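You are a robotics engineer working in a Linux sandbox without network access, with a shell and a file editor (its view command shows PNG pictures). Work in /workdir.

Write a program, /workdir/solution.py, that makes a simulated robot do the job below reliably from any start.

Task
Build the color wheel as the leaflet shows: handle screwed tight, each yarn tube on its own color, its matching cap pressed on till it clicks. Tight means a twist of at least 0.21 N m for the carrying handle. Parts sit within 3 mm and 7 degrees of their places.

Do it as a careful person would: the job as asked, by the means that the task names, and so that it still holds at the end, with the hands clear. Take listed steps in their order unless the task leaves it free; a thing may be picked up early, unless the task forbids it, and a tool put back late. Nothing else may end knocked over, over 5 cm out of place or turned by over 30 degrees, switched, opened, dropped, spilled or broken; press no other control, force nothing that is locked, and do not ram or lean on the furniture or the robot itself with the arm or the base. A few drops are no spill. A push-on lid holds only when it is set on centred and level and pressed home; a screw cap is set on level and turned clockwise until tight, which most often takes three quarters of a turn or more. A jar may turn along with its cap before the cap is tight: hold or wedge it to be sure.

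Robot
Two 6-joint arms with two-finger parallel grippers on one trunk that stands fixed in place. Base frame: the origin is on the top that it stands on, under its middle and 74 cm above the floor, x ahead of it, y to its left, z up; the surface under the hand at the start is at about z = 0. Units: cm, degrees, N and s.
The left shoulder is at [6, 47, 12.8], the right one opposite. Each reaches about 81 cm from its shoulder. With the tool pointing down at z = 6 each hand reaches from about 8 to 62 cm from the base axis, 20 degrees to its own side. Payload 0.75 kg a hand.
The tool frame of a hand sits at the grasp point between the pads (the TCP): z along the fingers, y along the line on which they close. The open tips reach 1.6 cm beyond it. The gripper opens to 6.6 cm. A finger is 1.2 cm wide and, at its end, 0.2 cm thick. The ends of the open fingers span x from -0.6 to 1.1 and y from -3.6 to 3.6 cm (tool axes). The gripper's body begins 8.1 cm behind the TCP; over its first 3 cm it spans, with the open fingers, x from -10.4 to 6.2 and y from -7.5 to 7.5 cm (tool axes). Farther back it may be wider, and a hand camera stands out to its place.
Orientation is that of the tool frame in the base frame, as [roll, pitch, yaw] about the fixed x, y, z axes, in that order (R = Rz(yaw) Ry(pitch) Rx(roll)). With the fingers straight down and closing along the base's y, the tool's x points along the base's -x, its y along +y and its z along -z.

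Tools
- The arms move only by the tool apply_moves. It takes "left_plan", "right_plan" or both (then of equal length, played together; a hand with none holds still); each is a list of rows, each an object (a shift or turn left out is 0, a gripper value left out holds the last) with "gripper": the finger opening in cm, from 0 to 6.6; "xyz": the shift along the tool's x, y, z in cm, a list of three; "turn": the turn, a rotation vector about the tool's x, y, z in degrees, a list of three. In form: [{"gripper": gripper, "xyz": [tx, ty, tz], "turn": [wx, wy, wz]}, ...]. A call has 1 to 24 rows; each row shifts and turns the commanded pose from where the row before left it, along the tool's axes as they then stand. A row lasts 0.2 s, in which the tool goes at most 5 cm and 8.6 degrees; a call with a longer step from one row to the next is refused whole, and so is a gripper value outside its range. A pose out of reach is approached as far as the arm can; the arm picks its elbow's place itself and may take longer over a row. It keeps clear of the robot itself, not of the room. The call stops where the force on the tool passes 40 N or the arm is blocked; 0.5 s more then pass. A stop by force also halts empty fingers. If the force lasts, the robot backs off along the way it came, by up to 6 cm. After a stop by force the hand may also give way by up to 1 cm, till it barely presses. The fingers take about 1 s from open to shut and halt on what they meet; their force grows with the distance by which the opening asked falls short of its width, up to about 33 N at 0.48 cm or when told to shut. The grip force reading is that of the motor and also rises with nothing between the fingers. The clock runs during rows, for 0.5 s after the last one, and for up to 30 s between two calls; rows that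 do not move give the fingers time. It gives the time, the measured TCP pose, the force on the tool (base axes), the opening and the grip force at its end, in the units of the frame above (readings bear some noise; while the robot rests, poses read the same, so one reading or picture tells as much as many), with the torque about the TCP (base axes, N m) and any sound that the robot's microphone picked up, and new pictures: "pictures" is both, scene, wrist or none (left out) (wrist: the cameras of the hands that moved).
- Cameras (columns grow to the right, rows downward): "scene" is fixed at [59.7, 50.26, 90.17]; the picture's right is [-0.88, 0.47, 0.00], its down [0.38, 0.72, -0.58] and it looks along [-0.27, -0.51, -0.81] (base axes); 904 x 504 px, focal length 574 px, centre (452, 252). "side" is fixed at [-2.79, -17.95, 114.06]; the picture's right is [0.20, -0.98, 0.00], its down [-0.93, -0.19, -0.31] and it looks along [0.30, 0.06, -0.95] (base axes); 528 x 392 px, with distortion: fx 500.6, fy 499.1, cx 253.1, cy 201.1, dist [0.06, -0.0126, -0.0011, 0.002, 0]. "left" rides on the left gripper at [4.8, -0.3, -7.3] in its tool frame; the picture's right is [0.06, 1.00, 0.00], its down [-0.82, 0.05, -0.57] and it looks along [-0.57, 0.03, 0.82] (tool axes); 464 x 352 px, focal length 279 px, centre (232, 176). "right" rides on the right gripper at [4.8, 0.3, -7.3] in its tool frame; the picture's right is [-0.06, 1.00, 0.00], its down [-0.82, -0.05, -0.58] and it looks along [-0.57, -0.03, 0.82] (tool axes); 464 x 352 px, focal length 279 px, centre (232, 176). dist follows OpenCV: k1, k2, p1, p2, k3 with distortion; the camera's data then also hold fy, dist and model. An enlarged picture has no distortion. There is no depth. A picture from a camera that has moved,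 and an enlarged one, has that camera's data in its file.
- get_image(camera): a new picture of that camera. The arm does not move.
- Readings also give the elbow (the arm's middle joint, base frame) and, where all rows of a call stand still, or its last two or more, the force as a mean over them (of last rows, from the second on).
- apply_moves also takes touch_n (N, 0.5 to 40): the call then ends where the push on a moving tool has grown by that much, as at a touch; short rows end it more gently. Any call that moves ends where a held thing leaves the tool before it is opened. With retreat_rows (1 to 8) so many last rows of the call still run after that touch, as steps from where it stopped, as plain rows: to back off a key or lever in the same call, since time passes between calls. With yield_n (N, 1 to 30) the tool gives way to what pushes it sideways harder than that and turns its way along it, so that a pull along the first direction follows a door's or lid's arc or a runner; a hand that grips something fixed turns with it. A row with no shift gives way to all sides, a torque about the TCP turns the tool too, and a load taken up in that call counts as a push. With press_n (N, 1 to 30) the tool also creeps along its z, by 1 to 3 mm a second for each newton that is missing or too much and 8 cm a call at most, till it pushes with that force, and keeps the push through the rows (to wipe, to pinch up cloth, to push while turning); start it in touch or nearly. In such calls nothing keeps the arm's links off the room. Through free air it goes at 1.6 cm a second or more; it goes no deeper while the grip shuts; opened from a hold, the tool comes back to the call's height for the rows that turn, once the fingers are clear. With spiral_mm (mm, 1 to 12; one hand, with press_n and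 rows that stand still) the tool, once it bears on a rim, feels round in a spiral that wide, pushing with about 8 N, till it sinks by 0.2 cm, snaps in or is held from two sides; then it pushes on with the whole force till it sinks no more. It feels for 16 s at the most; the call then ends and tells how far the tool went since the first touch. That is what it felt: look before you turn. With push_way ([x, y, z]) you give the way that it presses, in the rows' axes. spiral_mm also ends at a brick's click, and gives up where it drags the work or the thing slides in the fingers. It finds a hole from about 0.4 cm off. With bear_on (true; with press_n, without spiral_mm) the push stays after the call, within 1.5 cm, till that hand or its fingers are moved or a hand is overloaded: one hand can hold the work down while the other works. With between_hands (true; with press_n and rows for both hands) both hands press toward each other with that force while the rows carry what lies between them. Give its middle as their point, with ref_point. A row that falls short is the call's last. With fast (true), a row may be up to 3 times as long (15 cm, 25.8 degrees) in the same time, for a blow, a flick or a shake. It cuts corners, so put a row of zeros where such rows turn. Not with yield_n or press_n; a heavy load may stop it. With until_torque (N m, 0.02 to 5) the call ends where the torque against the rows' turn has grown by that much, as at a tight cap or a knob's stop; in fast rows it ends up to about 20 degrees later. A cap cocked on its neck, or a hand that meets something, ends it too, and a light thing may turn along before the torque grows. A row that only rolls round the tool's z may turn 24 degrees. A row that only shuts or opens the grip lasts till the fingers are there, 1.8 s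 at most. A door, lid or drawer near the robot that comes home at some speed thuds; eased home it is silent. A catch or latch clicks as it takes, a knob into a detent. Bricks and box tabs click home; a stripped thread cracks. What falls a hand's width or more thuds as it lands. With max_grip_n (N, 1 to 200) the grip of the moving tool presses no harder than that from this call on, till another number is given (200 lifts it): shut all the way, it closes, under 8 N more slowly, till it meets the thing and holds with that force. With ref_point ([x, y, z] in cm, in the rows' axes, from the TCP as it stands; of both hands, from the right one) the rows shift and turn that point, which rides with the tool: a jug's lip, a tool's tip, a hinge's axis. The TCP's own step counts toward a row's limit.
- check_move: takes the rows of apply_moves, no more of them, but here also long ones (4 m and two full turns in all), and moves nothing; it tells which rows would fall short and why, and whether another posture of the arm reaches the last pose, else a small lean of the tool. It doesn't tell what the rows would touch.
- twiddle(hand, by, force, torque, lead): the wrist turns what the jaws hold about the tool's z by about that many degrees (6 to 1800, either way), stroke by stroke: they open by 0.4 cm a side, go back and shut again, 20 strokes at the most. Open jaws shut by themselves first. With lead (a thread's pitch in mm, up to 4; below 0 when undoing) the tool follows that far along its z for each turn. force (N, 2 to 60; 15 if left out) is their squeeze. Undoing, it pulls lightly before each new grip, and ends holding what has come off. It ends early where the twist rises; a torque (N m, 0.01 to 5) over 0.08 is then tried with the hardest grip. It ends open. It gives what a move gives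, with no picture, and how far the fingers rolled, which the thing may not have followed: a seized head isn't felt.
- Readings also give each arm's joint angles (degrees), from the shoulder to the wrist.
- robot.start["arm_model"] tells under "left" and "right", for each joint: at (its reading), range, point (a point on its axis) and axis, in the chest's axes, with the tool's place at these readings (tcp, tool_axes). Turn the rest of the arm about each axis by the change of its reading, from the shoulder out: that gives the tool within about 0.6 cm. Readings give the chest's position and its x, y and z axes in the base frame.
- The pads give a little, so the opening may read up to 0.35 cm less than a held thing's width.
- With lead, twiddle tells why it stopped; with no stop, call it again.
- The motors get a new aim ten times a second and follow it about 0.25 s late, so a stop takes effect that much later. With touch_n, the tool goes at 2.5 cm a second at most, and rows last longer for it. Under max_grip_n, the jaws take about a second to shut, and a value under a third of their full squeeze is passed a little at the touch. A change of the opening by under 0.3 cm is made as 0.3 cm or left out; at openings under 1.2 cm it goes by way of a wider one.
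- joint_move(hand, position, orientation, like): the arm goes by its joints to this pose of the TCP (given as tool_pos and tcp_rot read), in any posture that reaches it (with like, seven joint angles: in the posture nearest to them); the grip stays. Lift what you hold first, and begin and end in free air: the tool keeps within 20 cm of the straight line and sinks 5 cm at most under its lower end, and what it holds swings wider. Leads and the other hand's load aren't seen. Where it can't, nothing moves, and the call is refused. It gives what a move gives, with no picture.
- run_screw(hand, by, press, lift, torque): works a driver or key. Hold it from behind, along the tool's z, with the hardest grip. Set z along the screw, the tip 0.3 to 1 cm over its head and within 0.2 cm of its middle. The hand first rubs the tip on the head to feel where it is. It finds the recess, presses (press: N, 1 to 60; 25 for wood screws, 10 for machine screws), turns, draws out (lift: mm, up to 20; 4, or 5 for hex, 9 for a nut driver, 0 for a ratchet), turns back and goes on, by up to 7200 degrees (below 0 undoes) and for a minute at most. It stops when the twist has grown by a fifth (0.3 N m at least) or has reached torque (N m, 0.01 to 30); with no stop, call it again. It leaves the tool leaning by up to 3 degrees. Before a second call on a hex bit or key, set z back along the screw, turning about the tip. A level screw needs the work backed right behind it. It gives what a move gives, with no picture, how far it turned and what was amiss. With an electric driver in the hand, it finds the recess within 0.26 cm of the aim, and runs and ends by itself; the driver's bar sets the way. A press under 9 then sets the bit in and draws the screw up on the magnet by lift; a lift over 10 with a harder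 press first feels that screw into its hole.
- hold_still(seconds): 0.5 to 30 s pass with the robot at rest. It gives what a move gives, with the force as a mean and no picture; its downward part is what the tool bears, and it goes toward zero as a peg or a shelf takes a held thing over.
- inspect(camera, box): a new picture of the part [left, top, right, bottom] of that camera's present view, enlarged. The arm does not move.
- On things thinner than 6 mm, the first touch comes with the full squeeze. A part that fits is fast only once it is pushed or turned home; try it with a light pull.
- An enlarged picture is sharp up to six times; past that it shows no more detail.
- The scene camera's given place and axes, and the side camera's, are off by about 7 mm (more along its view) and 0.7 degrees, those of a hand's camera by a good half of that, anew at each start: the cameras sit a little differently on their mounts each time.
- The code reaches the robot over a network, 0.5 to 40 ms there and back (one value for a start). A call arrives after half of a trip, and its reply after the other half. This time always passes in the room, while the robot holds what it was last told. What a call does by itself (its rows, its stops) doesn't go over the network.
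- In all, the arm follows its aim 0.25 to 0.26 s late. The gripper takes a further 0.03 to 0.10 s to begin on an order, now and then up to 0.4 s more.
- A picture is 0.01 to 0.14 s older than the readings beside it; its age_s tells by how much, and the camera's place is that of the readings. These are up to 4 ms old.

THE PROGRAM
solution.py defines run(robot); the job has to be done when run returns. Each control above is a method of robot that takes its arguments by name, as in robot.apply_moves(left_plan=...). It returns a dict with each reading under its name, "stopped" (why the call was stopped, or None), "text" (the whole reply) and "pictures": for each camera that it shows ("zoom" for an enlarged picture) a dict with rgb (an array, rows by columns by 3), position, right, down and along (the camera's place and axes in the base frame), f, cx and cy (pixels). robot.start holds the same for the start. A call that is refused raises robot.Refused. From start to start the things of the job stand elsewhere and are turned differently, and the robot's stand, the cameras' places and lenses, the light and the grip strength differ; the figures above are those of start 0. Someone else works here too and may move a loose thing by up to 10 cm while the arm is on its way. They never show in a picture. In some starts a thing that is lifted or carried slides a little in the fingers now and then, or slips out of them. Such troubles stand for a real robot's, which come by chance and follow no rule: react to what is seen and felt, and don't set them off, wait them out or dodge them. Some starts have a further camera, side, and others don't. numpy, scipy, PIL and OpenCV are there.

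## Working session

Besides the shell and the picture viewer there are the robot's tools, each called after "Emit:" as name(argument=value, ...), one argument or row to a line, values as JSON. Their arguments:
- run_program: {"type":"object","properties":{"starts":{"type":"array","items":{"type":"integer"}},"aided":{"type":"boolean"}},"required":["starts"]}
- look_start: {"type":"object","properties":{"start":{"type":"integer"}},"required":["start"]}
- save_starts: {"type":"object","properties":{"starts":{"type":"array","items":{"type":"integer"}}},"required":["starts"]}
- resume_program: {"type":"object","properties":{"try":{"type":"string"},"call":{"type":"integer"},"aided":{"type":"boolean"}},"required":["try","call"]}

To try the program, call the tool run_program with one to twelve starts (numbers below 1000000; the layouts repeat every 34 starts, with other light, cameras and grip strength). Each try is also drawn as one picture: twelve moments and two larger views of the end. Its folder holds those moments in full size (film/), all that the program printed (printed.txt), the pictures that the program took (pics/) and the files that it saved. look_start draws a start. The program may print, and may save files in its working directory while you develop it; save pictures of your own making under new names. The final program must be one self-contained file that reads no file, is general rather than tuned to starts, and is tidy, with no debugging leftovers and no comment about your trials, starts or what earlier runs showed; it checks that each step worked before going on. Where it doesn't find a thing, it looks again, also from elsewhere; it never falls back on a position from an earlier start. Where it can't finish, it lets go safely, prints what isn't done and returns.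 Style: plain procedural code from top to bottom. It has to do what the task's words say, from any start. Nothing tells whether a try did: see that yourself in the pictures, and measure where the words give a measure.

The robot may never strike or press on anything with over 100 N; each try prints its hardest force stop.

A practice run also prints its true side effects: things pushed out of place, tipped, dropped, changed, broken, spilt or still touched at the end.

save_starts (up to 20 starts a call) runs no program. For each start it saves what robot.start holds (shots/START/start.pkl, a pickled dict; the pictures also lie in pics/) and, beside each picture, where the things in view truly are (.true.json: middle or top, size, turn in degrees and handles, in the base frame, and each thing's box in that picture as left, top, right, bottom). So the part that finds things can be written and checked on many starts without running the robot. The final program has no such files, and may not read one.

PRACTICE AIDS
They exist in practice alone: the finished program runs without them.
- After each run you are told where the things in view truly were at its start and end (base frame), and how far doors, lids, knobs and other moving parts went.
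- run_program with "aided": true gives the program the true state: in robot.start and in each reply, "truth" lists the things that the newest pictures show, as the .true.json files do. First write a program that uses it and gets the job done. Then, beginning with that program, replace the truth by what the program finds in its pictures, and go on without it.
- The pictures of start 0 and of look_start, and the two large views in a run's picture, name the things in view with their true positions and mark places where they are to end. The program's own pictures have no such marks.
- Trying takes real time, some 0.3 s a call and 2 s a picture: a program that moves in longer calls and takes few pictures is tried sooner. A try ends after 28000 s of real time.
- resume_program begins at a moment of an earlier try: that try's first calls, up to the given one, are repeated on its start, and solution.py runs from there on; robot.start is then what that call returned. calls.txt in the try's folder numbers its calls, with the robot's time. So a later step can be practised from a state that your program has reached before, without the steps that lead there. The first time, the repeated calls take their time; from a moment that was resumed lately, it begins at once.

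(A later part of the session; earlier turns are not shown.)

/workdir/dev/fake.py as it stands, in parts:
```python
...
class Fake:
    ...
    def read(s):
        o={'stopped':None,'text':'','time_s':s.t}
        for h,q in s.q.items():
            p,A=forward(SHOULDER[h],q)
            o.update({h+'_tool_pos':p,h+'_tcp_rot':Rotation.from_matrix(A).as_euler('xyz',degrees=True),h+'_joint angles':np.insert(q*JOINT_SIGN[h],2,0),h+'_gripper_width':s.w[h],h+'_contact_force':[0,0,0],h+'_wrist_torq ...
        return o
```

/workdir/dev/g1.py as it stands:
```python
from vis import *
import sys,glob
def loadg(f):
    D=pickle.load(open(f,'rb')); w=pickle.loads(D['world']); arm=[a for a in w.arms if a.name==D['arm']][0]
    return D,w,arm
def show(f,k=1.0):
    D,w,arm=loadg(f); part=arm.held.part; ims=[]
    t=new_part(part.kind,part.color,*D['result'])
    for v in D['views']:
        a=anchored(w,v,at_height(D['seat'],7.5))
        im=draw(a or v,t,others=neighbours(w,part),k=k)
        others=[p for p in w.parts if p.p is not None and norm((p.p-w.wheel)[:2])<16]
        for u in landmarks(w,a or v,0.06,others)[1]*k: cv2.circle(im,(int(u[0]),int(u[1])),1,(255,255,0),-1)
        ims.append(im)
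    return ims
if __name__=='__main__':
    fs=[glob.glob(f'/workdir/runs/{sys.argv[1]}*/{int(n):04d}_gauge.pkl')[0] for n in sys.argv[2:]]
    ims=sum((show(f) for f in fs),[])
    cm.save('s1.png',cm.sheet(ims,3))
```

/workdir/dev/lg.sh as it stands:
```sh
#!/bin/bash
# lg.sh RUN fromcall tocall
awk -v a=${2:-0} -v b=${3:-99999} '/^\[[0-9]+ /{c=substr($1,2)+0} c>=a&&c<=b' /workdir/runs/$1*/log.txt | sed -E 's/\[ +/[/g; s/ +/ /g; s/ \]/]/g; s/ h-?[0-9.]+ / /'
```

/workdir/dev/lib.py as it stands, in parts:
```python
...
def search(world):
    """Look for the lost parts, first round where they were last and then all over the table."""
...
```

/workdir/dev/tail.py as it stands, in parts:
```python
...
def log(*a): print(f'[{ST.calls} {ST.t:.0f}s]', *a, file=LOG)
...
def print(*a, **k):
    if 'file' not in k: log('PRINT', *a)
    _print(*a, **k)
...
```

Emit:
run_program(
  starts=[413,414,415,418,419,420,421,422,423,425,426,427],
  aided=true,
)

```text
start 413: the program ran to its end; ended at 1056 s after 837 calls; force stops 0; side effects: none; picture: runs/050_start413/film.png
truly, at the start (base frame, cm): color wheel base middle [32.1, 9.5, 4.3], turned -95.0 degrees; long spacer middle [22.1, -4.6, 1.5], turned 0.0 degrees; tube guide plate middle [23.9, -28.3, 2.2], turned -137.0 degrees; red yarn tube middle [26.3, 58.9, 1.2], turned 180.0 degrees; orange yarn tube middle [22.8, 30.0, 5.6], turned -81.0 degrees; yellow yarn tube middle [45.0, 52.4, 5.6], turned 168.0 degrees; green yarn tube middle [17.9, 20.4, 1.3], turned -5.0 degrees; blue yarn tube middle [34.5, 51.6, 5.6], turned 154.0 degrees; purple yarn tube middle [53.4, 38.0, 1.2], turned -90.0 degrees; carrying handle middle [35.0, -12.6, 2.3], turned -24.0 degrees; red tube cap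 middle [37.5, 26.3, 1.6], turned 73.0 degrees; orange tube cap middle [19.2, 34.5, 1.3], turned 102.0 degrees; yellow tube cap middle [28.6, 37.5, 1.6], turned -113.0 degrees; green tube cap middle [20.7, 39.4, 1.6], turned -171.0 degrees; blue tube cap middle [20.5, 45.8, 1.6], turned -94.0 degrees; purple tube cap middle [32.8, 42.8, 1.6], turned -8.0 degrees
truly, at the end (base frame, cm): color wheel base middle [32.1, 9.5, 4.3], turned -95.0 degrees; long spacer middle [32.1, 9.5, 3.1], turned 78.0 degrees; tube guide plate middle [32.1, 9.5, 6.2], turned 85.0 degrees; red yarn tube middle [38.2, 8.9, 5.8], turned -63.0 degrees; orange yarn tube middle [34.7, 3.9, 5.8], turned -64.0 degrees; yellow yarn tube middle [28.5, 4.4, 5.8], turned 167.0 degrees; green yarn tube middle [26.0, 10.0, 5.8], turned 42.0 degrees; blue yarn tube middle [29.5, 15.1, 5.8], turned 109.0 degrees; purple yarn tube middle [35.7, 14.5, 5.8], turned -142.0 degrees; carrying handle middle [32.1, 9.5, 10.5], turned -5.0 degrees; red tube cap middle [38.2, 8.9, 10.0], turned -32.0 degrees; orange tube cap middle [34.7, 3.9, 10.0], turned -121.0 degrees; yellow tube cap middle [28.5, 4.4, 10.0], turned -82.0 degrees; green tube cap middle [26.0, 10.0, 10.0], turned -168.0 degrees; blue tube cap middle [29.5, 15.1, 10.0], turned -139.0 degrees; purple tube cap middle [35.7, 14.5, 10.0], turned 6.0 degrees
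red tube: the left arm was stopped: stopped in row 4 (left hand): the held thing left the tool; the commanded pose is now the measured one
green tube: the right arm was stopped: stopped in row 5 (right hand): the held thing left the tool; the commanded pose is now the measured one
The color wheel is built.

start 414: the program ran to its end; ended at 1189 s after 901 calls; force stops 0; side effects: none; picture: runs/050_start414/film.png
truly, at the start (base frame, cm): color wheel base middle [24.8, -6.1, 4.3], turned -6.0 degrees; long spacer middle [21.8, -25.6, 2.9], turned -21.0 degrees; tube guide plate middle [27.1, -42.5, 2.4], turned -66.0 degrees; red yarn tube middle [27.6, 35.8, 5.6], turned 62.0 degrees; orange yarn tube middle [27.0, 11.9, 5.6], turned -115.0 degrees; yellow yarn tube middle [46.3, 30.2, 5.6], turned 83.0 degrees; green yarn tube middle [51.9, 19.7, 1.2], turned -88.0 degrees; blue yarn tube middle [21.5, 14.4, 5.6], turned -60.0 degrees; purple yarn tube middle [44.6, 11.9, 5.6], turned 153.0 degrees; carrying handle middle [31.2, -25.5, 2.3], turned -128.0 degrees; red tube cap middle [36.4, 37.7, 1.6], turned -23.0 degrees; orange tube cap middle [32.2, 30.3, 1.6], turned 86.0 degrees; yellow tube cap middle [44.0, 38.2, 1.6], turned -88.0 degrees; green tube cap middle [20.3, 38.7, 1.3], turned -142.0 degrees; blue tube cap middle [37.0, 10.3, 1.3], turned -110.0 degrees; purple tube cap middle [23.6, 30.2, 1.6], turned -101.0 degrees
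truly, at the end (base frame, cm): color wheel base middle [24.8, -6.1, 4.3], turned -6.0 degrees; long spacer middle [24.8, -6.1, 3.1], turned -65.0 degrees; tube guide plate middle [24.7, -6.1, 6.2], turned -66.0 degrees; red yarn tube middle [25.4, 0.1, 5.8], turned 47.0 degrees; orange yarn tube middle [30.5, -3.6, 5.8], turned -42.0 degrees; yellow yarn tube middle [29.8, -9.7, 5.8], turned -79.0 degrees; green yarn tube middle [24.1, -12.2, 5.8], turned 20.0 degrees; blue yarn tube middle [19.1, -8.6, 5.8], turned -120.0 degrees; purple yarn tube middle [19.7, -2.5, 5.8], turned 178.0 degrees; carrying handle middle [24.8, -6.1, 10.5], turned 124.0 degrees; red tube cap middle [25.4, 0.1, 10.0], turned -9.0 degrees; orange tube cap middle [30.5, -3.6, 10.0], turned -98.0 degrees; yellow tube cap middle [29.8, -9.7, 10.0], turned -12.0 degrees; green tube cap middle [24.1, -12.2, 10.0], turned 117.0 degrees; blue tube cap middle [19.1, -8.6, 10.0], turned -165.0 degrees; purple tube cap middle [19.7, -2.5, 10.0], turned -70.0 degrees
green tube: the left arm was stopped: stopped in row 5 (left hand): the held thing left the tool; the commanded pose is now the measured one
green cap: the green cap has turned in the fingers
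The color wheel is built.

start 415: the program ran to its end; ended at 1309 s after 1065 calls; force stops 0; side effects: none; picture: runs/050_start415/film.png
truly, at the start (base frame, cm): color wheel base middle [27.2, -10.5, 4.3], turned 36.0 degrees; long spacer middle [22.1, -35.0, 2.9], turned -109.0 degrees; tube guide plate middle [37.9, -38.7, 2.6], turned -176.0 degrees; red yarn tube middle [28.8, 30.4, 5.6], turned 96.0 degrees; orange yarn tube middle [52.1, 18.3, 1.2], turned 91.0 degrees; yellow yarn tube middle [26.1, 12.5, 5.6], turned 136.0 degrees; green yarn tube middle [14.4, 24.7, 1.2], turned -89.0 degrees; blue yarn tube middle [53.1, 32.6, 1.2], turned -89.0 degrees; purple yarn tube middle [42.0, 33.9, 5.6], turned -60.0 degrees; carrying handle middle [20.4, -43.2, 2.2], turned 161.0 degrees; red tube cap middle [18.8, 13.3, 1.3], turned 117.0 degrees; orange tube cap middle [20.2, 34.4, 1.2], turned -170.0 degrees; yellow tube cap middle [28.8, 25.0, 1.6], turned -57.0 degrees; green tube cap middle [33.9, 8.4, 1.6], turned -91.0 degrees; blue tube cap middle [23.5, 19.2, 1.6], turned 109.0 degrees; purple tube cap middle [29.5, 20.0, 1.6], turned -90.0 degrees
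truly, at the end (base frame, cm): color wheel base middle [27.2, -10.5, 4.3], turned 36.0 degrees; long spacer middle [27.2, -10.6, 3.1], turned -77.0 degrees; tube guide plate middle [27.2, -10.5, 6.2], turned -145.0 degrees; red yarn tube middle [23.6, -5.5, 5.8], turned 95.0 degrees; orange yarn tube middle [29.7, -4.9, 5.8], turned -90.0 degrees; yellow yarn tube middle [33.4, -9.9, 5.8], turned -119.0 degrees; green yarn tube middle [30.8, -15.5, 5.8], turned 111.0 degrees; blue yarn tube middle [24.6, -16.2, 5.8], turned -128.0 degrees; purple yarn tube middle [21.0, -11.2, 5.8], turned -75.0 degrees; carrying handle middle [27.2, -10.5, 10.5], turned -132.0 degrees; red tube cap middle [23.6, -5.5, 10.0], turned -78.0 degrees; orange tube cap middle [29.7, -4.9, 10.0], turned 102.0 degrees; yellow tube cap middle [33.4, -9.9, 10.0], turned -136.0 degrees; green tube cap middle [30.8, -15.5, 10.0], turned 30.0 degrees; blue tube cap middle [24.6, -16.2, 10.0], turned 48.0 degrees; purple tube cap middle [21.0, -11.2, 10.0], turned 105.0 degrees
handle: the handle is not where it was
handle: the handle is not where it was
spacer: the spacer is not where it was
green tube: the green tube does not go onto its seat
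green tube: the green tube has turned in the fingers
green tube: the green tube has turned in the fingers
The color wheel is built.

start 418: the program ran to its end; ended at 1058 s after 854 calls; force stops 0; side effects: none; picture: runs/050_start418/film.png
truly, at the start (base frame, cm): color wheel base middle [23.1, -4.3, 4.3], turned 95.0 degrees; long spacer middle [27.0, -44.8, 2.9], turned -9.0 degrees; tube guide plate middle [40.8, -41.7, 2.3], turned -1.0 degrees; red yarn tube middle [19.9, 29.5, 5.6], turned -177.0 degrees; orange yarn tube middle [24.2, 25.2, 5.6], turned -51.0 degrees; yellow yarn tube middle [30.4, 32.2, 5.6], turned -180.0 degrees; green yarn tube middle [50.3, 19.0, 4.3], turned -72.0 degrees; blue yarn tube middle [52.9, 36.6, 1.3], turned -87.0 degrees; purple yarn tube middle [30.3, 37.0, 5.6], turned 61.0 degrees; carrying handle middle [37.1, -23.9, 2.0], turned 54.0 degrees; red tube cap middle [26.7, 14.9, 1.6], turned -9.0 degrees; orange tube cap middle [29.0, 22.1, 1.6], turned 81.0 degrees; yellow tube cap middle [35.4, 12.9, 1.6], turned -29.0 degrees; green tube cap middle [19.3, 17.7, 1.4], turned 31.0 degrees; blue tube cap middle [42.5, 37.5, 1.6], turned 32.0 degrees; purple tube cap middle [23.0, 34.7, 1.6], turned 64.0 degrees
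truly, at the end (base frame, cm): color wheel base middle [23.1, -4.3, 4.3], turned 95.0 degrees; long spacer middle [23.1, -4.2, 3.1], turned 4.0 degrees; tube guide plate middle [23.1, -4.4, 6.2], turned 35.0 degrees; red yarn tube middle [16.9, -4.9, 5.8], turned -148.0 degrees; orange yarn tube middle [19.5, 0.7, 5.8], turned -36.0 degrees; yellow yarn tube middle [25.7, 1.2, 5.8], turned 75.0 degrees; green yarn tube middle [29.3, -3.9, 5.8], turned 137.0 degrees; blue yarn tube middle [26.6, -9.4, 5.8], turned -152.0 degrees; purple yarn tube middle [20.5, -10.0, 5.8], turned -47.0 degrees; carrying handle middle [23.1, -4.3, 10.5], turned -13.0 degrees; red tube cap middle [16.9, -4.9, 10.0], turned 34.0 degrees; orange tube cap middle [19.5, 0.7, 10.0], turned 96.0 degrees; yellow tube cap middle [25.7, 1.2, 10.0], turned -89.0 degrees; green tube cap middle [29.3, -3.9, 10.0], turned 177.0 degrees; blue tube cap middle [26.6, -9.4, 10.0], turned -100.0 degrees; purple tube cap middle [20.5, -10.0, 10.0], turned -177.0 degrees
handle: the handle is not where it was
The color wheel is built.

start 419: the program ran to its end; ended at 1097 s after 895 calls; force stops 0; side effects: none; picture: runs/050_start419/film.png
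truly, at the start (base frame, cm): color wheel base middle [34.1, -10.6, 4.3], turned -103.0 degrees; long spacer middle [26.6, -25.2, 1.5], turned 176.0 degrees; tube guide plate middle [34.6, -48.1, 2.6], turned -88.0 degrees; red yarn tube middle [44.4, 8.7, 5.6], turned 37.0 degrees; orange yarn tube middle [28.8, 33.2, 5.6], turned -88.0 degrees; yellow yarn tube middle [47.5, 40.4, 1.2], turned 172.0 degrees; green yarn tube middle [35.9, 1.0, 2.0], turned -166.0 degrees; blue yarn tube middle [21.1, 19.0, 5.6], turned -13.0 degrees; purple yarn tube middle [27.1, 26.3, 5.6], turned 168.0 degrees; carrying handle middle [35.9, -31.1, 2.3], turned -117.0 degrees; red tube cap middle [24.8, 6.5, 1.6], turned 93.0 degrees; orange tube cap middle [20.6, 12.8, 1.6], turned -161.0 degrees; yellow tube cap middle [30.1, 6.3, 1.6], turned -163.0 degrees; green tube cap middle [22.0, 34.5, 1.4], turned -7.0 degrees; blue tube cap middle [20.7, 25.3, 1.6], turned 19.0 degrees; purple tube cap middle [26.9, 21.6, 1.6], turned 101.0 degrees
truly, at the end (base frame, cm): color wheel base middle [34.1, -10.6, 4.3], turned -103.0 degrees; long spacer middle [34.2, -10.6, 3.1], turned 143.0 degrees; tube guide plate middle [34.1, -10.6, 6.2], turned -43.0 degrees; red yarn tube middle [40.1, -11.9, 5.8], turned -102.0 degrees; orange yarn tube middle [36.0, -16.5, 5.8], turned -180.0 degrees; yellow yarn tube middle [29.9, -15.1, 5.8], turned -174.0 degrees; green yarn tube middle [28.0, -9.2, 5.8], turned 123.0 degrees; blue yarn tube middle [32.3, -4.7, 5.8], turned 20.0 degrees; purple yarn tube middle [38.4, -6.1, 5.8], turned 68.0 degrees; carrying handle middle [34.1, -10.6, 10.5], turned 65.0 degrees; red tube cap middle [40.1, -11.9, 10.0], turned 63.0 degrees; orange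 tube cap middle [36.0, -16.5, 10.0], turned 150.0 degrees; yellow tube cap middle [29.9, -15.1, 10.0], turned 30.0 degrees; green tube cap middle [28.0, -9.2, 10.0], turned -132.0 degrees; blue tube cap middle [32.3, -4.7, 10.0], turned -135.0 degrees; purple tube cap middle [38.4, -6.1, 10.0], turned -110.0 degrees
The color wheel is built.

start 420: the program ran to its end; ended at 1027 s after 828 calls; force stops 0; side effects: none; picture: runs/050_start420/film.png
truly, at the start (base frame, cm): color wheel base middle [21.9, -12.4, 4.3], turned 0.0 degrees; long spacer middle [48.1, -25.3, 1.5], turned -40.0 degrees; tube guide plate middle [33.4, -47.9, 2.6], turned -71.0 degrees; red yarn tube middle [44.3, 8.0, 5.6], turned -16.0 degrees; orange yarn tube middle [30.2, 29.4, 5.6], turned -133.0 degrees; yellow yarn tube middle [46.8, 40.0, 1.3], turned 176.0 degrees; green yarn tube middle [28.0, 12.0, 5.6], turned 43.0 degrees; blue yarn tube middle [28.5, 39.5, 1.2], turned 180.0 degrees; purple yarn tube middle [29.3, 20.0, 5.6], turned 84.0 degrees; carrying handle middle [40.9, -33.1, 2.3], turned 10.0 degrees; red tube cap middle [21.1, 33.4, 1.6], turned 151.0 degrees; orange tube cap middle [37.6, 34.8, 1.3], turned -165.0 degrees; yellow tube cap middle [32.4, 6.4, 1.6], turned -60.0 degrees; green tube cap middle [20.3, 19.4, 1.6], turned 172.0 degrees; blue tube cap middle [19.4, 13.5, 1.4], turned 17.0 degrees; purple tube cap middle [38.4, 7.5, 1.6], turned -18.0 degrees
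truly, at the end (base frame, cm): color wheel base middle [21.9, -12.4, 4.3], turned 0.0 degrees; tube guide plate middle [21.8, -12.5, 6.2], turned -120.0 degrees; red yarn tube middle [21.9, -6.3, 5.8], turned -15.0 degrees; orange yarn tube middle [27.3, -9.4, 5.8], turned 91.0 degrees; yellow yarn tube middle [27.3, -15.6, 5.8], turned 178.0 degrees; green yarn tube middle [21.9, -18.6, 5.8], turned 14.0 degrees; blue yarn tube middle [16.5, -15.5, 5.8], turned 169.0 degrees; purple yarn tube middle [16.5, -9.4, 5.8], turned 100.0 degrees; carrying handle middle [21.9, -12.4, 10.5], turned 145.0 degrees; red tube cap middle [21.9, -6.3, 10.0], turned -13.0 degrees; orange tube cap middle [27.3, -9.4, 10.0], turned 15.0 degrees; yellow tube cap middle [27.3, -15.6, 10.0], turned 16.0 degrees; green tube cap middle [21.9, -18.6, 10.0], turned 89.0 degrees; blue tube cap middle [16.5, -15.5, 10.0], turned -105.0 degrees; purple tube cap middle [16.5, -9.4, 10.0], turned -137.0 degrees; wheel parts board middle [32.8, -40.6, 0.8], turned -92.0 degrees
The color wheel is built.

start 421: the program ran to its end; ended at 1303 s after 1010 calls; force stops 0; side effects: none; picture: runs/050_start421/film.png
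truly, at the start (base frame, cm): color wheel base middle [30.7, -7.8, 4.3], turned -96.0 degrees; long spacer middle [38.7, -30.8, 2.9], turned -171.0 degrees; tube guide plate middle [36.6, -44.7, 2.6], turned 162.0 degrees; red yarn tube middle [12.4, 6.1, 1.3], turned -12.0 degrees; orange yarn tube middle [51.7, 17.5, 1.2], turned -85.0 degrees; yellow yarn tube middle [21.9, 31.4, 5.6], turned 135.0 degrees; green yarn tube middle [39.4, 36.9, 5.6], turned -174.0 degrees; blue yarn tube middle [32.2, 5.3, 1.8], turned 1.0 degrees; purple yarn tube middle [27.7, 37.1, 5.6], turned -108.0 degrees; carrying handle middle [32.4, -27.6, 2.3], turned 19.0 degrees; red tube cap middle [47.4, 34.1, 1.4], turned 179.0 degrees; orange tube cap middle [32.7, 39.8, 1.3], turned -1.0 degrees; yellow tube cap middle [40.6, 11.8, 1.6], turned 8.0 degrees; green tube cap middle [19.1, 36.8, 1.3], turned -25.0 degrees; blue tube cap middle [46.9, 10.2, 1.2], turned -98.0 degrees; purple tube cap middle [23.4, 16.8, 1.6], turned 139.0 degrees
truly, at the end (base frame, cm): color wheel base middle [30.7, -7.8, 4.3], turned -96.0 degrees; long spacer middle [30.6, -7.7, 3.1], turned -140.0 degrees; tube guide plate middle [30.6, -7.8, 6.2], turned 143.0 degrees; red yarn tube middle [36.8, -8.5, 5.8], turned -79.0 degrees; orange yarn tube middle [33.1, -13.5, 5.8], turned -12.0 degrees; yellow yarn tube middle [27.0, -12.8, 5.8], turned 97.0 degrees; green yarn tube middle [24.5, -7.1, 5.8], turned 160.0 degrees; blue yarn tube middle [28.2, -2.1, 5.8], turned 121.0 degrees; purple yarn tube middle [34.4, -2.9, 5.8], turned -154.0 degrees; carrying handle middle [30.7, -7.8, 10.5], turned 32.0 degrees; red tube cap middle [36.8, -8.5, 10.0], turned 59.0 degrees; orange tube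 cap middle [33.1, -13.5, 10.0], turned -30.0 degrees; yellow tube cap middle [27.0, -12.8, 10.0], turned -36.0 degrees; green tube cap middle [24.5, -7.1, 10.0], turned -143.0 degrees; blue tube cap middle [28.2, -2.1, 10.0], turned -72.0 degrees; purple tube cap middle [34.4, -2.9, 10.0], turned -58.0 degrees
orange tube: the left arm was stopped: stopped in row 3 (left hand): the held thing left the tool; the commanded pose is now the measured one
blue tube: the blue tube is not where it was
The color wheel is built.

start 422: the program ran to its end; ended at 965 s after 768 calls; force stops 0; side effects: none; picture: runs/050_start422/film.png
truly, at the start (base frame, cm): color wheel base middle [20.8, 9.3, 4.3], turned 102.0 degrees; long spacer middle [21.9, -4.6, 1.5], turned 174.0 degrees; tube guide plate middle [23.5, -28.5, 2.1], turned 29.0 degrees; red yarn tube middle [46.3, 39.8, 5.6], turned 85.0 degrees; orange yarn tube middle [36.0, 32.3, 5.6], turned -94.0 degrees; yellow yarn tube middle [35.9, 21.0, 1.3], turned 1.0 degrees; green yarn tube middle [43.0, 28.1, 5.6], turned -108.0 degrees; blue yarn tube middle [39.3, 59.2, 1.3], turned 2.0 degrees; purple yarn tube middle [29.5, 33.8, 5.6], turned 40.0 degrees; carrying handle middle [41.0, -21.0, 2.3], turned 66.0 degrees; red tube cap middle [29.2, 51.6, 1.6], turned 29.0 degrees; orange tube cap middle [29.3, 40.7, 1.6], turned -146.0 degrees; yellow tube cap middle [24.3, 27.5, 1.6], turned -28.0 degrees; green tube cap middle [23.1, 40.7, 1.6], turned -94.0 degrees; blue tube cap middle [22.1, 32.7, 1.6], turned -179.0 degrees; purple tube cap middle [23.0, 53.3, 1.6], turned -75.0 degrees
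truly, at the end (base frame, cm): color wheel base middle [20.8, 9.3, 4.3], turned 102.0 degrees; long spacer middle [20.9, 9.3, 3.1], turned 158.0 degrees; tube guide plate middle [20.8, 9.3, 6.2], turned 42.0 degrees; red yarn tube middle [14.8, 8.0, 5.8], turned 86.0 degrees; orange yarn tube middle [16.7, 13.8, 5.8], turned -80.0 degrees; yellow yarn tube middle [22.7, 15.1, 5.8], turned -160.0 degrees; green yarn tube middle [26.9, 10.5, 5.8], turned -92.0 degrees; blue yarn tube middle [24.9, 4.6, 5.8], turned -146.0 degrees; purple yarn tube middle [18.9, 3.3, 5.8], turned 10.0 degrees; carrying handle middle [20.8, 9.3, 10.5], turned 35.0 degrees; red tube cap middle [14.8, 8.0, 10.0], turned -1.0 degrees; orange tube cap middle [16.7, 13.8, 10.0], turned -148.0 degrees; yellow tube cap middle [22.7, 15.1, 10.0], turned -134.0 degrees; green tube cap middle [26.9, 10.5, 10.0], turned -62.0 degrees; blue tube cap middle [24.9, 4.6, 10.0], turned -149.0 degrees; purple tube cap middle [18.9, 3.3, 10.0], turned 149.0 degrees
The color wheel is built.

start 423: the program ran to its end; ended at 1086 s after 867 calls; force stops 0; side effects: none; picture: runs/050_start423/film.png
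truly, at the start (base frame, cm): color wheel base middle [26.7, -11.0, 4.3], turned -166.0 degrees; long spacer middle [26.7, -51.6, 2.9], turned 117.0 degrees; tube guide plate middle [41.0, -50.6, 2.4], turned 174.0 degrees; red yarn tube middle [46.4, 17.8, 5.6], turned -140.0 degrees; orange yarn tube middle [43.2, 0.0, 1.2], turned 178.0 degrees; yellow yarn tube middle [28.4, 17.9, 5.6], turned 7.0 degrees; green yarn tube middle [28.5, 13.8, 5.6], turned 99.0 degrees; blue yarn tube middle [37.9, 33.5, 5.6], turned -88.0 degrees; purple yarn tube middle [21.9, 24.5, 5.6], turned 73.0 degrees; carrying handle middle [39.5, -33.8, 2.3], turned 42.0 degrees; red tube cap middle [18.9, 11.5, 1.3], turned 69.0 degrees; orange tube cap middle [37.2, 9.0, 1.6], turned 12.0 degrees; yellow tube cap middle [28.4, 7.5, 1.6], turned -16.0 degrees; green tube cap middle [23.3, 17.4, 1.6], turned -33.0 degrees; blue tube cap middle [26.0, 33.5, 1.6], turned 128.0 degrees; purple tube cap middle [47.4, 29.9, 1.4], turned -28.0 degrees
truly, at the end (base frame, cm): color wheel base middle [26.7, -11.0, 4.3], turned -166.0 degrees; long spacer middle [26.7, -10.9, 3.1], turned 148.0 degrees; tube guide plate middle [26.7, -11.0, 6.2], turned -166.0 degrees; red yarn tube middle [28.2, -16.9, 5.8], turned 114.0 degrees; orange yarn tube middle [22.3, -15.3, 5.8], turned -150.0 degrees; yellow yarn tube middle [20.7, -9.3, 5.8], turned 36.0 degrees; green yarn tube middle [25.2, -5.0, 5.8], turned 114.0 degrees; blue yarn tube middle [31.2, -6.7, 5.8], turned -130.0 degrees; purple yarn tube middle [32.7, -12.6, 5.8], turned -44.0 degrees; carrying handle middle [26.7, -11.0, 10.5], turned -85.0 degrees; red tube cap middle [28.2, -16.9, 10.0], turned 53.0 degrees; orange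 tube cap middle [22.3, -15.3, 10.0], turned -61.0 degrees; yellow tube cap middle [20.7, -9.3, 10.0], turned 151.0 degrees; green tube cap middle [25.2, -5.0, 10.0], turned -18.0 degrees; blue tube cap middle [31.2, -6.7, 10.0], turned -122.0 degrees; purple tube cap middle [32.7, -12.6, 10.0], turned 179.0 degrees
orange tube: the orange tube is not where it was
The color wheel is built.

start 425: the program ran to its end; ended at 1162 s after 916 calls; force stops 0; side effects: none; picture: runs/050_start425/film.png
truly, at the start (base frame, cm): color wheel base middle [31.4, -6.5, 4.3], turned -104.0 degrees; long spacer middle [26.3, -24.2, 2.9], turned -48.0 degrees; tube guide plate middle [30.5, -45.0, 2.6], turned 166.0 degrees; red yarn tube middle [31.5, 44.0, 1.2], turned 0.0 degrees; orange yarn tube middle [47.3, 4.6, 1.3], turned 6.0 degrees; yellow yarn tube middle [31.1, 17.3, 5.6], turned 36.0 degrees; green yarn tube middle [45.1, 45.6, 1.2], turned 1.0 degrees; blue yarn tube middle [46.3, 15.0, 5.6], turned 26.0 degrees; purple yarn tube middle [25.1, 19.9, 5.6], turned 25.0 degrees; carrying handle middle [26.9, -31.6, 2.3], turned 101.0 degrees; red tube cap middle [28.9, 24.4, 1.6], turned 86.0 degrees; orange tube cap middle [33.2, 31.7, 1.6], turned 143.0 degrees; yellow tube cap middle [22.0, 11.9, 1.6], turned -74.0 degrees; green tube cap middle [40.0, 10.1, 1.3], turned 75.0 degrees; blue tube cap middle [20.6, 34.2, 1.6], turned -125.0 degrees; purple tube cap middle [30.8, 10.0, 1.3], turned 70.0 degrees
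truly, at the end (base frame, cm): color wheel base middle [31.4, -6.5, 4.3], turned -104.0 degrees; long spacer middle [31.4, -6.5, 3.1], turned -64.0 degrees; tube guide plate middle [31.4, -6.5, 6.2], turned 136.0 degrees; red yarn tube middle [37.4, -8.0, 5.8], turned 25.0 degrees; orange yarn tube middle [33.1, -12.5, 5.8], turned -119.0 degrees; yellow yarn tube middle [27.1, -10.9, 5.8], turned -76.0 degrees; green yarn tube middle [25.4, -5.0, 5.8], turned 65.0 degrees; blue yarn tube middle [29.6, -0.6, 5.8], turned 40.0 degrees; purple yarn tube middle [35.6, -2.0, 5.8], turned 10.0 degrees; carrying handle middle [31.4, -6.5, 10.5], turned -55.0 degrees; red tube cap middle [37.4, -8.0, 10.0], turned -2.0 degrees; orange tube cap middle [33.1, -12.5, 10.0], turned 100.0 degrees; yellow tube cap middle [27.1, -10.9, 10.0], turned 75.0 degrees; green tube cap middle [25.4, -5.0, 10.0], turned 151.0 degrees; blue tube cap middle [29.6, -0.6, 10.0], turned -124.0 degrees; purple tube cap middle [35.6, -2.0, 10.0], turned 178.0 degrees
orange cap: the orange cap is not where it was
The color wheel is built.

start 426: the program ran to its end; ended at 1098 s after 881 calls; force stops 0; side effects: none; picture: runs/050_start426/film.png
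truly, at the start (base frame, cm): color wheel base middle [28.3, -11.6, 4.3], turned 180.0 degrees; long spacer middle [41.9, -34.9, 2.9], turned -85.0 degrees; tube guide plate middle [26.8, -50.6, 2.5], turned -84.0 degrees; red yarn tube middle [32.2, 16.9, 5.6], turned 146.0 degrees; orange yarn tube middle [13.7, 8.0, 1.2], turned -90.0 degrees; yellow yarn tube middle [23.6, 26.7, 5.6], turned -59.0 degrees; green yarn tube middle [38.7, 33.1, 5.6], turned 165.0 degrees; blue yarn tube middle [33.0, 10.3, 5.6], turned 140.0 degrees; purple yarn tube middle [43.0, 27.5, 5.6], turned -90.0 degrees; carrying handle middle [43.7, -42.1, 2.3], turned 101.0 degrees; red tube cap middle [27.5, 7.4, 1.6], turned 21.0 degrees; orange tube cap middle [45.3, 5.2, 1.3], turned 35.0 degrees; yellow tube cap middle [47.8, 21.4, 1.3], turned -108.0 degrees; green tube cap middle [19.6, 34.3, 1.2], turned -3.0 degrees; blue tube cap middle [36.4, 5.3, 1.3], turned 178.0 degrees; purple tube cap middle [28.5, 33.4, 1.6], turned -95.0 degrees
truly, at the end (base frame, cm): color wheel base middle [28.2, -11.6, 4.3], turned -180.0 degrees; long spacer middle [28.2, -11.7, 3.1], turned -84.0 degrees; tube guide plate middle [28.2, -11.6, 6.2], turned -59.0 degrees; red yarn tube middle [28.2, -17.8, 5.8], turned 40.0 degrees; orange yarn tube middle [22.8, -14.8, 5.8], turned 140.0 degrees; yellow yarn tube middle [22.8, -8.6, 5.8], turned -42.0 degrees; green yarn tube middle [28.1, -5.4, 5.8], turned 135.0 degrees; blue yarn tube middle [33.5, -8.4, 5.8], turned -100.0 degrees; purple yarn tube middle [33.6, -14.6, 5.8], turned 159.0 degrees; carrying handle middle [28.2, -11.6, 10.5], turned -105.0 degrees; red tube cap middle [28.2, -17.8, 10.0], turned -113.0 degrees; orange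 tube cap middle [22.8, -14.8, 10.0], turned -57.0 degrees; yellow tube cap middle [22.8, -8.6, 10.0], turned -137.0 degrees; green tube cap middle [28.1, -5.4, 10.0], turned -28.0 degrees; blue tube cap middle [33.5, -8.4, 10.0], turned 117.0 degrees; purple tube cap middle [33.6, -14.6, 10.0], turned 135.0 degrees
The color wheel is built.

start 427: the program ran to its end; ended at 1195 s after 928 calls; force stops 0; side effects: none; picture: runs/050_start427/film.png
truly, at the start (base frame, cm): color wheel base middle [33.5, -11.5, 4.3], turned -92.0 degrees; long spacer middle [45.7, -33.0, 2.9], turned 81.0 degrees; tube guide plate middle [27.0, -48.2, 2.4], turned 11.0 degrees; red yarn tube middle [49.2, 0.8, 1.3], turned -171.0 degrees; orange yarn tube middle [30.9, 13.7, 5.6], turned 55.0 degrees; yellow yarn tube middle [34.4, 32.7, 5.6], turned -82.0 degrees; green yarn tube middle [27.3, 8.8, 5.6], turned 76.0 degrees; blue yarn tube middle [34.9, 0.3, 2.0], turned 168.0 degrees; purple yarn tube middle [39.4, 32.8, 5.6], turned 69.0 degrees; carrying handle middle [35.8, -28.3, 2.2], turned -15.0 degrees; red tube cap middle [24.9, 17.5, 1.6], turned 3.0 degrees; orange tube cap middle [44.8, 32.8, 1.6], turned -93.0 degrees; yellow tube cap middle [20.0, 32.8, 1.3], turned -146.0 degrees; green tube cap middle [33.4, 24.9, 1.6], turned 118.0 degrees; blue tube cap middle [22.2, 7.7, 1.6], turned -175.0 degrees; purple tube cap middle [29.8, 32.5, 1.6], turned 4.0 degrees
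truly, at the end (base frame, cm): color wheel base middle [33.4, -11.5, 4.3], turned -92.0 degrees; long spacer middle [33.4, -11.5, 3.1], turned 95.0 degrees; tube guide plate middle [33.4, -11.5, 6.2], turned 28.0 degrees; red yarn tube middle [39.6, -11.7, 5.8], turned -41.0 degrees; orange yarn tube middle [36.3, -17.0, 5.8], turned 27.0 degrees; yellow yarn tube middle [30.2, -16.8, 5.8], turned 147.0 degrees; green yarn tube middle [27.2, -11.3, 5.8], turned 16.0 degrees; blue yarn tube middle [30.5, -6.1, 5.8], turned 142.0 degrees; purple yarn tube middle [36.7, -6.3, 5.8], turned 25.0 degrees; carrying handle middle [33.4, -11.5, 10.5], turned -74.0 degrees; red tube cap middle [39.6, -11.7, 10.0], turned -57.0 degrees; orange tube cap middle [36.3, -17.0, 10.0], turned -90.0 degrees; yellow tube cap middle [30.2, -16.8, 10.0], turned 87.0 degrees; green tube cap middle [27.2, -11.3, 10.0], turned 72.0 degrees; blue tube cap middle [30.5, -6.1, 10.0], turned 35.0 degrees; purple tube cap middle [36.7, -6.3, 10.0], turned 141.0 degrees
The color wheel is built.
```

```bash
cd /workdir/dev; for s in 413 414 421; do for c in $(grep "left the tool" ../runs/050_start$s/log.txt | grep STOP | sed -E 's/^\[([0-9]+) .*/\1/'); do echo "== $s $c"; bash lg.sh 050_start$s $((c-12)) $((c+14)) | cut -c1-170; done; done
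```

```text
== 413 263
[253 380s] MEASURED True handle [32.58 9.55 10.4] up[-0.2 -0.01 57.3] T[32.1, 9.5, 10.5] t0 sh0.80/0.97 n2 [-0. 0. -0.1]
[255 382s] refit red tube [26.85 58.55 1.3] up[-0.04 -57.22 3.] T[26.3, 58.9, 1.2] t90 sh0.90 d[0.24 -0.18 -0.14]
[255 382s] evidence -3.16
[255 382s] PLAN 0.8s red tube 
 take left c0.7 lean60 p[26.85 58.55 1.3] w4.9 q[52. 14. 123. -21. 72. -27.] 
 put left c0.3 lean60 p[16. 0. 4.75] w4.9 q[-59. 48. 60. -50. 105. 123.]
[257 385s] refit red tube [26.9 59.03 1.24] up[-0.02 57.3 0.06] T[26.3, 58.9, 1.2] t90 sh0.96 d[0.05 0.49 -0.06]
[259 386s] refit red tube [26.91 58.98 1.17] up[-0.03 57.29 1.3] T[26.3, 58.9, 1.2] t90 sh0.96 d[0.01 -0.06 -0.07]
[262 389s] grip left 0 -> 2.36
[263 391s] STOP stopped in row 4 (left hand): the held thing left the tool; the commanded pose is now the measured one
[263 391s] PRINT red tube: the left arm was stopped: stopped in row 4 (left hand): the held thing left the tool; the commanded pose is now the measured one
[265 394s] grip left 4.9 -> 4.84
[274 407s] detect 0.1s 
 red tube [26.69 58.73 1.18] up[-0.28 57.28 -1.62] T[26.3, 58.6, 1.3] t90
[276 409s] refit red tube [26.92 58.68 1.37] up[0.11 57.3 -0.66] T[26.3, 58.6, 1.3] t90 sh0.93 d[0.23 -0.06 0.19]
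[276 409s] evidence 3.81
[276 409s] PLAN 0.8s red tube 
 take left c0.4 lean60 p[26.92 58.68 1.37] w4.9 q[51. 12. 123. -20. 71. -28.] 
 put left c0.3 lean60 p[16. 0. 4.75] w4.9 q[-59. 48. 60. -50. 105. 123.]
== 413 534
[522 680s] MEASURED True blue tube [29.85 15.22 5.72] up[1.17 -1.16 57.28] T[29.5, 15.1, 5.8] t0 sh0.99/0.95 n2 [-0.11 0.09 -0.03]
[524 681s] refit green tube [18.46 20.53 1.32] up[-4.53 -57.12 -0.3] T[17.9, 20.4, 1.3] t90 sh0.90 d[0.11 0.03 0.07]
[524 681s] evidence 2.76
[524 681s] PLAN 2.5s green tube 
 take right c2.0 lean-60 p[18.46 20.53 1.32] w3.7 q[78. 48. 60. 6. 42. -10.] 
 put right c0.2 lean-60 p[22. -4. 4.75] w4.9 q[49. 40. 76. 52. 97. 54.]
[527 692s] refit green tube [18.47 20.66 1.26] up[-4.5 -57.04 3.02] T[17.9, 20.4, 1.3] t90 sh0.94 d[0.01 0.12 -0.06]
[529 693s] refit green tube [18.44 20.75 1.22] up[-4.29 -57.08 2.54] T[17.9, 20.4, 1.3] t90 sh0.84 d[-0.03 0.09 -0.05]
[532 696s] grip right 0 -> 2.36
[534 699s] STOP stopped in row 5 (right hand): the held thing left the tool; the commanded pose is now the measured one
[534 699s] PRINT green tube: the right arm was stopped: stopped in row 5 (right hand): the held thing left the tool; the commanded pose is now the measured one
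[544 713s] detect 0.2s 
 green tube [17.07 18.66 1.33] up[0.65 -57.26 -2.01] T[16.7, 19.0, 1.3] t90
[546 716s] refit green tube [17.21 18.71 1.33] up[1.69 -57.27 -0.36] T[16.7, 19.0, 1.3] t90 sh0.91 d[0.14 0.05 0.]
[546 716s] evidence -2.22
[546 716s] PLAN 0.7s green tube 
 take left c1.3 lean-60 p[17.21 18.71 1.33] w4.9 q[-53. -12. 154. -53. 21. 82.] 
 put left c0.0 lean-60 p[18. 18. 4.75] w4.9 q[-81. 34. 88. 23. 114. 22.]
[548 719s] refit green tube [17.11 19.22 1.22] up[-1.5 57.22 2.61] T[16.7, 19.0, 1.3] t90 sh0.95 d[-0.09 0.51 -0.11]
== 414 529
[518 643s] lowered [0.12 -0. 0.43] F [-1.4 0.3 10.7] green tube [44.13 48.01 0.87]
[519 645s] grip left 4.9 -> 4.86
[520 646s] PLAN 0.7s green tube 
 take left c1.3 lean60 p[44.13 48.01 0.87] w4.9 q[1. 42. 72. 1. 96. 1.] 
 put left c0.4 lean60 p[16. 8. 4.75] w4.9 q[-51. 29. 97. -52. 89. 132.]
[522 649s] refit green tube [43.9 48.02 0.92] up[57.13 -0.76 4.39] T[43.4, 48.4, 1.2] t90 sh0.85 d[-0.22 0.01 0.05]
[524 650s] refit green tube [44.01 48.02 0.92] up[56.75 -1.09 7.81] T[43.4, 48.4, 1.2] t90 sh0.86 d[0.11 0.01 -0.]
[527 654s] grip left 0 -> 2.35
[529 657s] STOP stopped in row 5 (left hand): the held thing left the tool; the commanded pose is now the measured one
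[529 657s] PRINT green tube: the left arm was stopped: stopped in row 5 (left hand): the held thing left the tool; the commanded pose is now the measured one
[538 667s] detect 0.2s 
 green tube [49.33 42.64 1.36] up[-27.39 50.3 1.82] T[49.0, 42.7, 1.3] t90
[540 670s] refit green tube [49.3 42.58 1.37] up[-26.68 50.7 0.9] T[49.0, 42.7, 1.3] t90 sh0.90 d[-0.03 -0.07 0.]
[540 670s] evidence -2.68
[540 670s] PLAN 0.8s green tube 
 take left c0.4 lean60 p[49.3 42.58 1.37] w4.9 q[-19. 43. 69. 21. 91. 40.] 
 put left c0.4 lean60 p[16. 8. 4.75] w4.9 q[-51. 29. 97. -52. 89. 132.]
[542 673s] refit green tube [49.5 42.21 1.32] up[26.65 -50.73 0.26] T[49.0, 42.7, 1.3] t90 sh0.96 d[0.2 -0.36 -0.04]
== 421 376
[366 506s] lowered [0.15 -0.05 0.76] F [1.8 -0.2 10.4] orange tube [48.16 45.95 1.21]
[367 507s] grip left 4.9 -> 4.87
[368 508s] PLAN 0.8s orange tube 
 take left c0.5 lean60 p[48.16 45.95 1.21] w4.9 q[17. 28. 97. -31. 68. -58.] 
 put left c0.4 lean60 p[10. -10. 4.75] w4.9 q[-68. 42. 72. -65. 72. 108.]
[370 513s] refit orange tube [48.23 46.07 1.23] up[-0.15 57.24 2.72] T[47.3, 45.9, 1.2] t90 sh0.96 d[0.07 0.12 0.02]
[372 515s] refit orange tube [48.22 46.08 1.17] up[-0. 56.95 6.31] T[47.3, 45.9, 1.2] t90 sh0.89 d[-0.01 0.01 -0.06]
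[375 518s] grip left 0 -> 2.38
[376 521s] STOP stopped in row 3 (left hand): the held thing left the tool; the commanded pose is now the measured one
[376 521s] PRINT orange tube: the left arm was stopped: stopped in row 3 (left hand): the held thing left the tool; the commanded pose is now the measured one
[378 523s] grip left 4.9 -> 4.84
[387 533s] detect 0.2s 
 orange tube [46.71 45.45 1.67] up[-0.64 -56.86 7.02] T[45.9, 45.6, 1.3] t90
[389 535s] refit orange tube [46.83 45.32 1.32] up[2.07 -57.19 2.79] T[45.9, 45.6, 1.3] t90 sh0.98 d[0.12 -0.13 -0.35]
[389 535s] evidence -2.12
[389 535s] PLAN 0.8s orange tube 
 take left c0.7 lean60 p[46.83 45.32 1.32] w4.9 q[18. 26. 101. -35. 67. -56.] 
 put left c0.4 lean60 p[10. -10. 4.75] w4.9 q[-68. 42. 72. -65. 72. 108.]
```

```bash
cd /workdir/dev; grep PRINT ../runs/050_start415/log.txt | cut -c1-100;  c=$(grep "does not go" ../runs/050_start415/log.txt | sed -E 's/^\[([0-9]+) .*/\1/'); bash lg.sh 050_start415 $((c-95)) $((c+70)) | cut -c1-170
```

```text
[65 88s] PRINT handle: the handle is not where it was
[75 101s] PRINT handle: the handle is not where it was
[123 160s] PRINT spacer: the spacer is not where it was
[720 861s] PRINT green tube: the green tube does not go onto its seat
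[724 867s] PRINT green tube: the green tube has turned in the fingers
[733 878s] PRINT green tube: the green tube has turned in the fingers
[1065 1309s] PRINT The color wheel is built.
[625 777s] refit green tube [15.59 3.77 4.55] up[0. 0.01 57.3] T[16.5, 3.4, 4.8] t0 sh0.93 d[0.03 0.01 -0.11]
[628 780s] grip right 0 -> 2.35
[636 792s] gauge 0.6s green tube [30.19 -15.09 12.23] up[-0.34 0.36 57.3] T[30.8, -15.6, 12.1] t0 sh0.85 n2 miss[0.06 0.03] d[0.07 -0.07 -0.09]
[642 796s] gauge 0.5s green tube [30.07 -15.17 12.31] up[-0.1 0.12 57.3] T[30.7, -15.6, 11.4] t0 sh0.75 n2 miss[-0.08 -0.02] d[0. -0.02 0.76]
[644 798s] lined up [-0.03 -0.05 0.29] calls 2
[655 806s] lowered [0.07 0.09 1.02] F [-2.6 -1.3 18.3] green tube [30.25 -15.04 6.67]
[662 812s] gauge 0.5s green tube [30.16 -15.14 11.79] up[0.46 0.11 57.3] T[30.8, -15.7, 10.5] t1 sh0.79 n2 miss[-0.03 0.] d[-0.01 0.01 0.36]
[668 818s] lined up [-0.02 0.01 0.27] calls 6
[678 825s] lowered [0.06 0.08 1.41] F [-3.3 -1.8 19.3] green tube [30.24 -15.05 7.06]
[685 831s] gauge 0.5s green tube [30.17 -15.2 11.58] up[-0.13 0.19 57.3] T[30.8, -15.7, 10.0] t1 sh0.75 n2 miss[0.03 -0.06] d[-0.03 -0.08 0.17]
[691 837s] lined up [0.01 0.04 0.28] calls 6
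[700 844s] lowered [0.04 0.03 1.6] F [0.7 0. 14.7] green tube [30.21 -15.11 7.25]
[707 849s] gauge 0.5s green tube [30.13 -15.08 11.19] up[0.06 -0.41 57.3] T[30.8, -15.6, 9.8] t1 sh0.64 n2 miss[-0.03 0.11] d[0. 0.07 -0.22]
[709 852s] lined up [-0. 0.02 0.31] calls 2
[719 859s] lowered [0.05 0.09 1.42] F [-2.1 -0.5 18.3] green tube [30.23 -15.04 7.07]
[720 861s] PRINT green tube: the green tube does not go onto its seat
[722 863s] PLAN 0.5s green tube 
 take held 
 put right c0.0 lean0 p[42. -38. 5.55] w4.9 q[14. 8. 109. 0. 63. -6.]
[724 867s] PRINT green tube: the green tube has turned in the fingers
[726 869s] PLAN 0.3s green tube 
 take held 
 seat right c2.3 lean-25 p[30.15 -15.16 5.75] w4.9 q[40. 16. 99. 25. 72. 68.]
[733 878s] PRINT green tube: the green tube has turned in the fingers
[735 880s] PLAN 0.2s green tube 
 take held 
 seat right c2.2 lean-1 p[30.15 -15.16 5.75] w3.7 q[53. 13. 101. -1. 66. -91.]
[743 895s] gauge 0.9s green tube [30.14 -15.24 11.94] up[-0.38 0.07 57.3] T[30.8, -15.7, 10.8] t1 sh0.66 n2 miss[0.02 -0.09] d[-0. -0.05 -0.53]
[749 901s] gauge 0.8s green tube [30.14 -14.96 10.21] up[0.93 -1.87 57.26] T[30.8, -15.5, 10.3] t1 sh0.82 n2 miss[-0.09 0.35] d[-0.06 0.09 -1.35]
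[751 903s] lined up [-0. -0.02 0.25] calls 2
[762 911s] lowered [0.01 0.17 0.36] F [0.7 1.1 5.7] green tube [30.18 -14.94 6.01]
[763 912s] grip right 3.7 -> 3.65
[767 917s] MEASURED True green tube [30.2 -15.13 5.69] up[0.05 -0.29 57.3] T[30.8, -15.5, 5.8] t0 sh0.99/0.96 n2 [0.05 0.02 -0.06]
[767 917s] PLAN 0.8s red cap 
 take left c0.1 lean-10 p[18.01 13.58 1.47] w5.5 q[-77. 10. 119. 16. 49. -89.] 
 seat left c0.4 lean-10 p[22.9 -5.1 10.] w5.5 q[-75. 37. 57. 9. 81. 119.]
[769 920s] refit red cap [17.92 13.54 1.32] up[-22.2 -0.4 52.82] T[18.8, 13.3, 1.3] t20 sh0.96 d[-0.08 -0.05 -0.15]
[769 920s] evidence 0.43
[771 922s] refit red cap [17.97 13.56 1.18] up[-20.75 0.02 53.41] T[18.8, 13.3, 1.3] t20 sh0.89 d[0.05 0.02 -0.14]
[774 925s] grip left 0 -> 3.0
[783 942s] gauge 1.4s red cap [22.95 -4.98 13.09] up[-0.3 -0.39 57.3] T[23.7, -5.4, 13.1] t1 sh0.76 n3 miss[0.06 0.12] d[0.12 0.14 -0.]
[789 949s] gauge 1.1s red cap [22.86 -5.16 11.9] up[0.77 -0.06 57.29] T[23.6, -5.6, 11.9] t1 sh0.79 n3 miss[-0.05 -0.06] d[-0.08 -0.05 -0.33]
```

```bash
cd /workdir/dev; python g1.py 050_start415 636 642 662; cat > t71.py <<'EOF'
import glob,re,collections
N=collections.Counter(); S=collections.Counter()
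for lf in sorted(glob.glob('/workdir/runs/0[345]*/log.txt')):
    L=open(lf).read().split('\n'); key=None
    for i,l in enumerate(L):
        m=re.search(r'PLAN [\d.]+s (.*)',l)
        if m and 'held' not in L[i+1]:
            lean=int(re.search(r'lean(-?\d+)',L[i+1]).group(1)); kind=m.group(1).split()[-1]
            key=(kind,abs(lean)>35)
        if re.search(r'grip \w+ 0 ->',l) and key: N[key]+=1; c=int(l[1:].split()[0])
        if 'STOP' in l and 'left the tool' in l or 'not held well' in l:
            S[key]+=1; print(lf[14:-8],key,lean,int(l[1:].split()[0])-c,l[:70])
for k in sorted(N): print(k,N[k],S[k])
EOF
python t71.py
```

```text
033_start147 ('tube', False) -10 0 [468 574s] PRINT purple tube: the purple tube is not held well: the op
033_start149 ('tube', True) 90 2 [517 661s] STOP stopped in row 5 (left hand): the held thing left the 
041_start223 ('tube', True) 60 1 [278 414s] STOP stopped in row 3 (right hand): the held thing left the
042_start237 ('handle', False) 0 2 [244 290s] PRINT handle: the handle is not held well: the opening is 0
042_start237 ('handle', False) 0 0 [251 302s] PRINT handle: the handle is not held well: the opening is 0
047_start370 ('plate', False) 0 3 [179 235s] STOP stopped in row 6 (right hand): the held thing left the
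050_start413 ('tube', True) 60 1 [263 391s] STOP stopped in row 4 (left hand): the held thing left the 
050_start413 ('tube', True) -60 2 [534 699s] STOP stopped in row 5 (right hand): the held thing left the
050_start414 ('tube', True) 60 2 [529 657s] STOP stopped in row 5 (left hand): the held thing left the 
050_start421 ('tube', True) 60 1 [376 521s] STOP stopped in row 3 (left hand): the held thing left the 
('cap', False) 330 0
('cap', True) 5 0
('handle', False) 323 2
('handle', True) 70 0
('plate', False) 63 1
('spacer', False) 62 0
('spacer', True) 16 0
('tube', False) 359 1
('tube', True) 125 6
```

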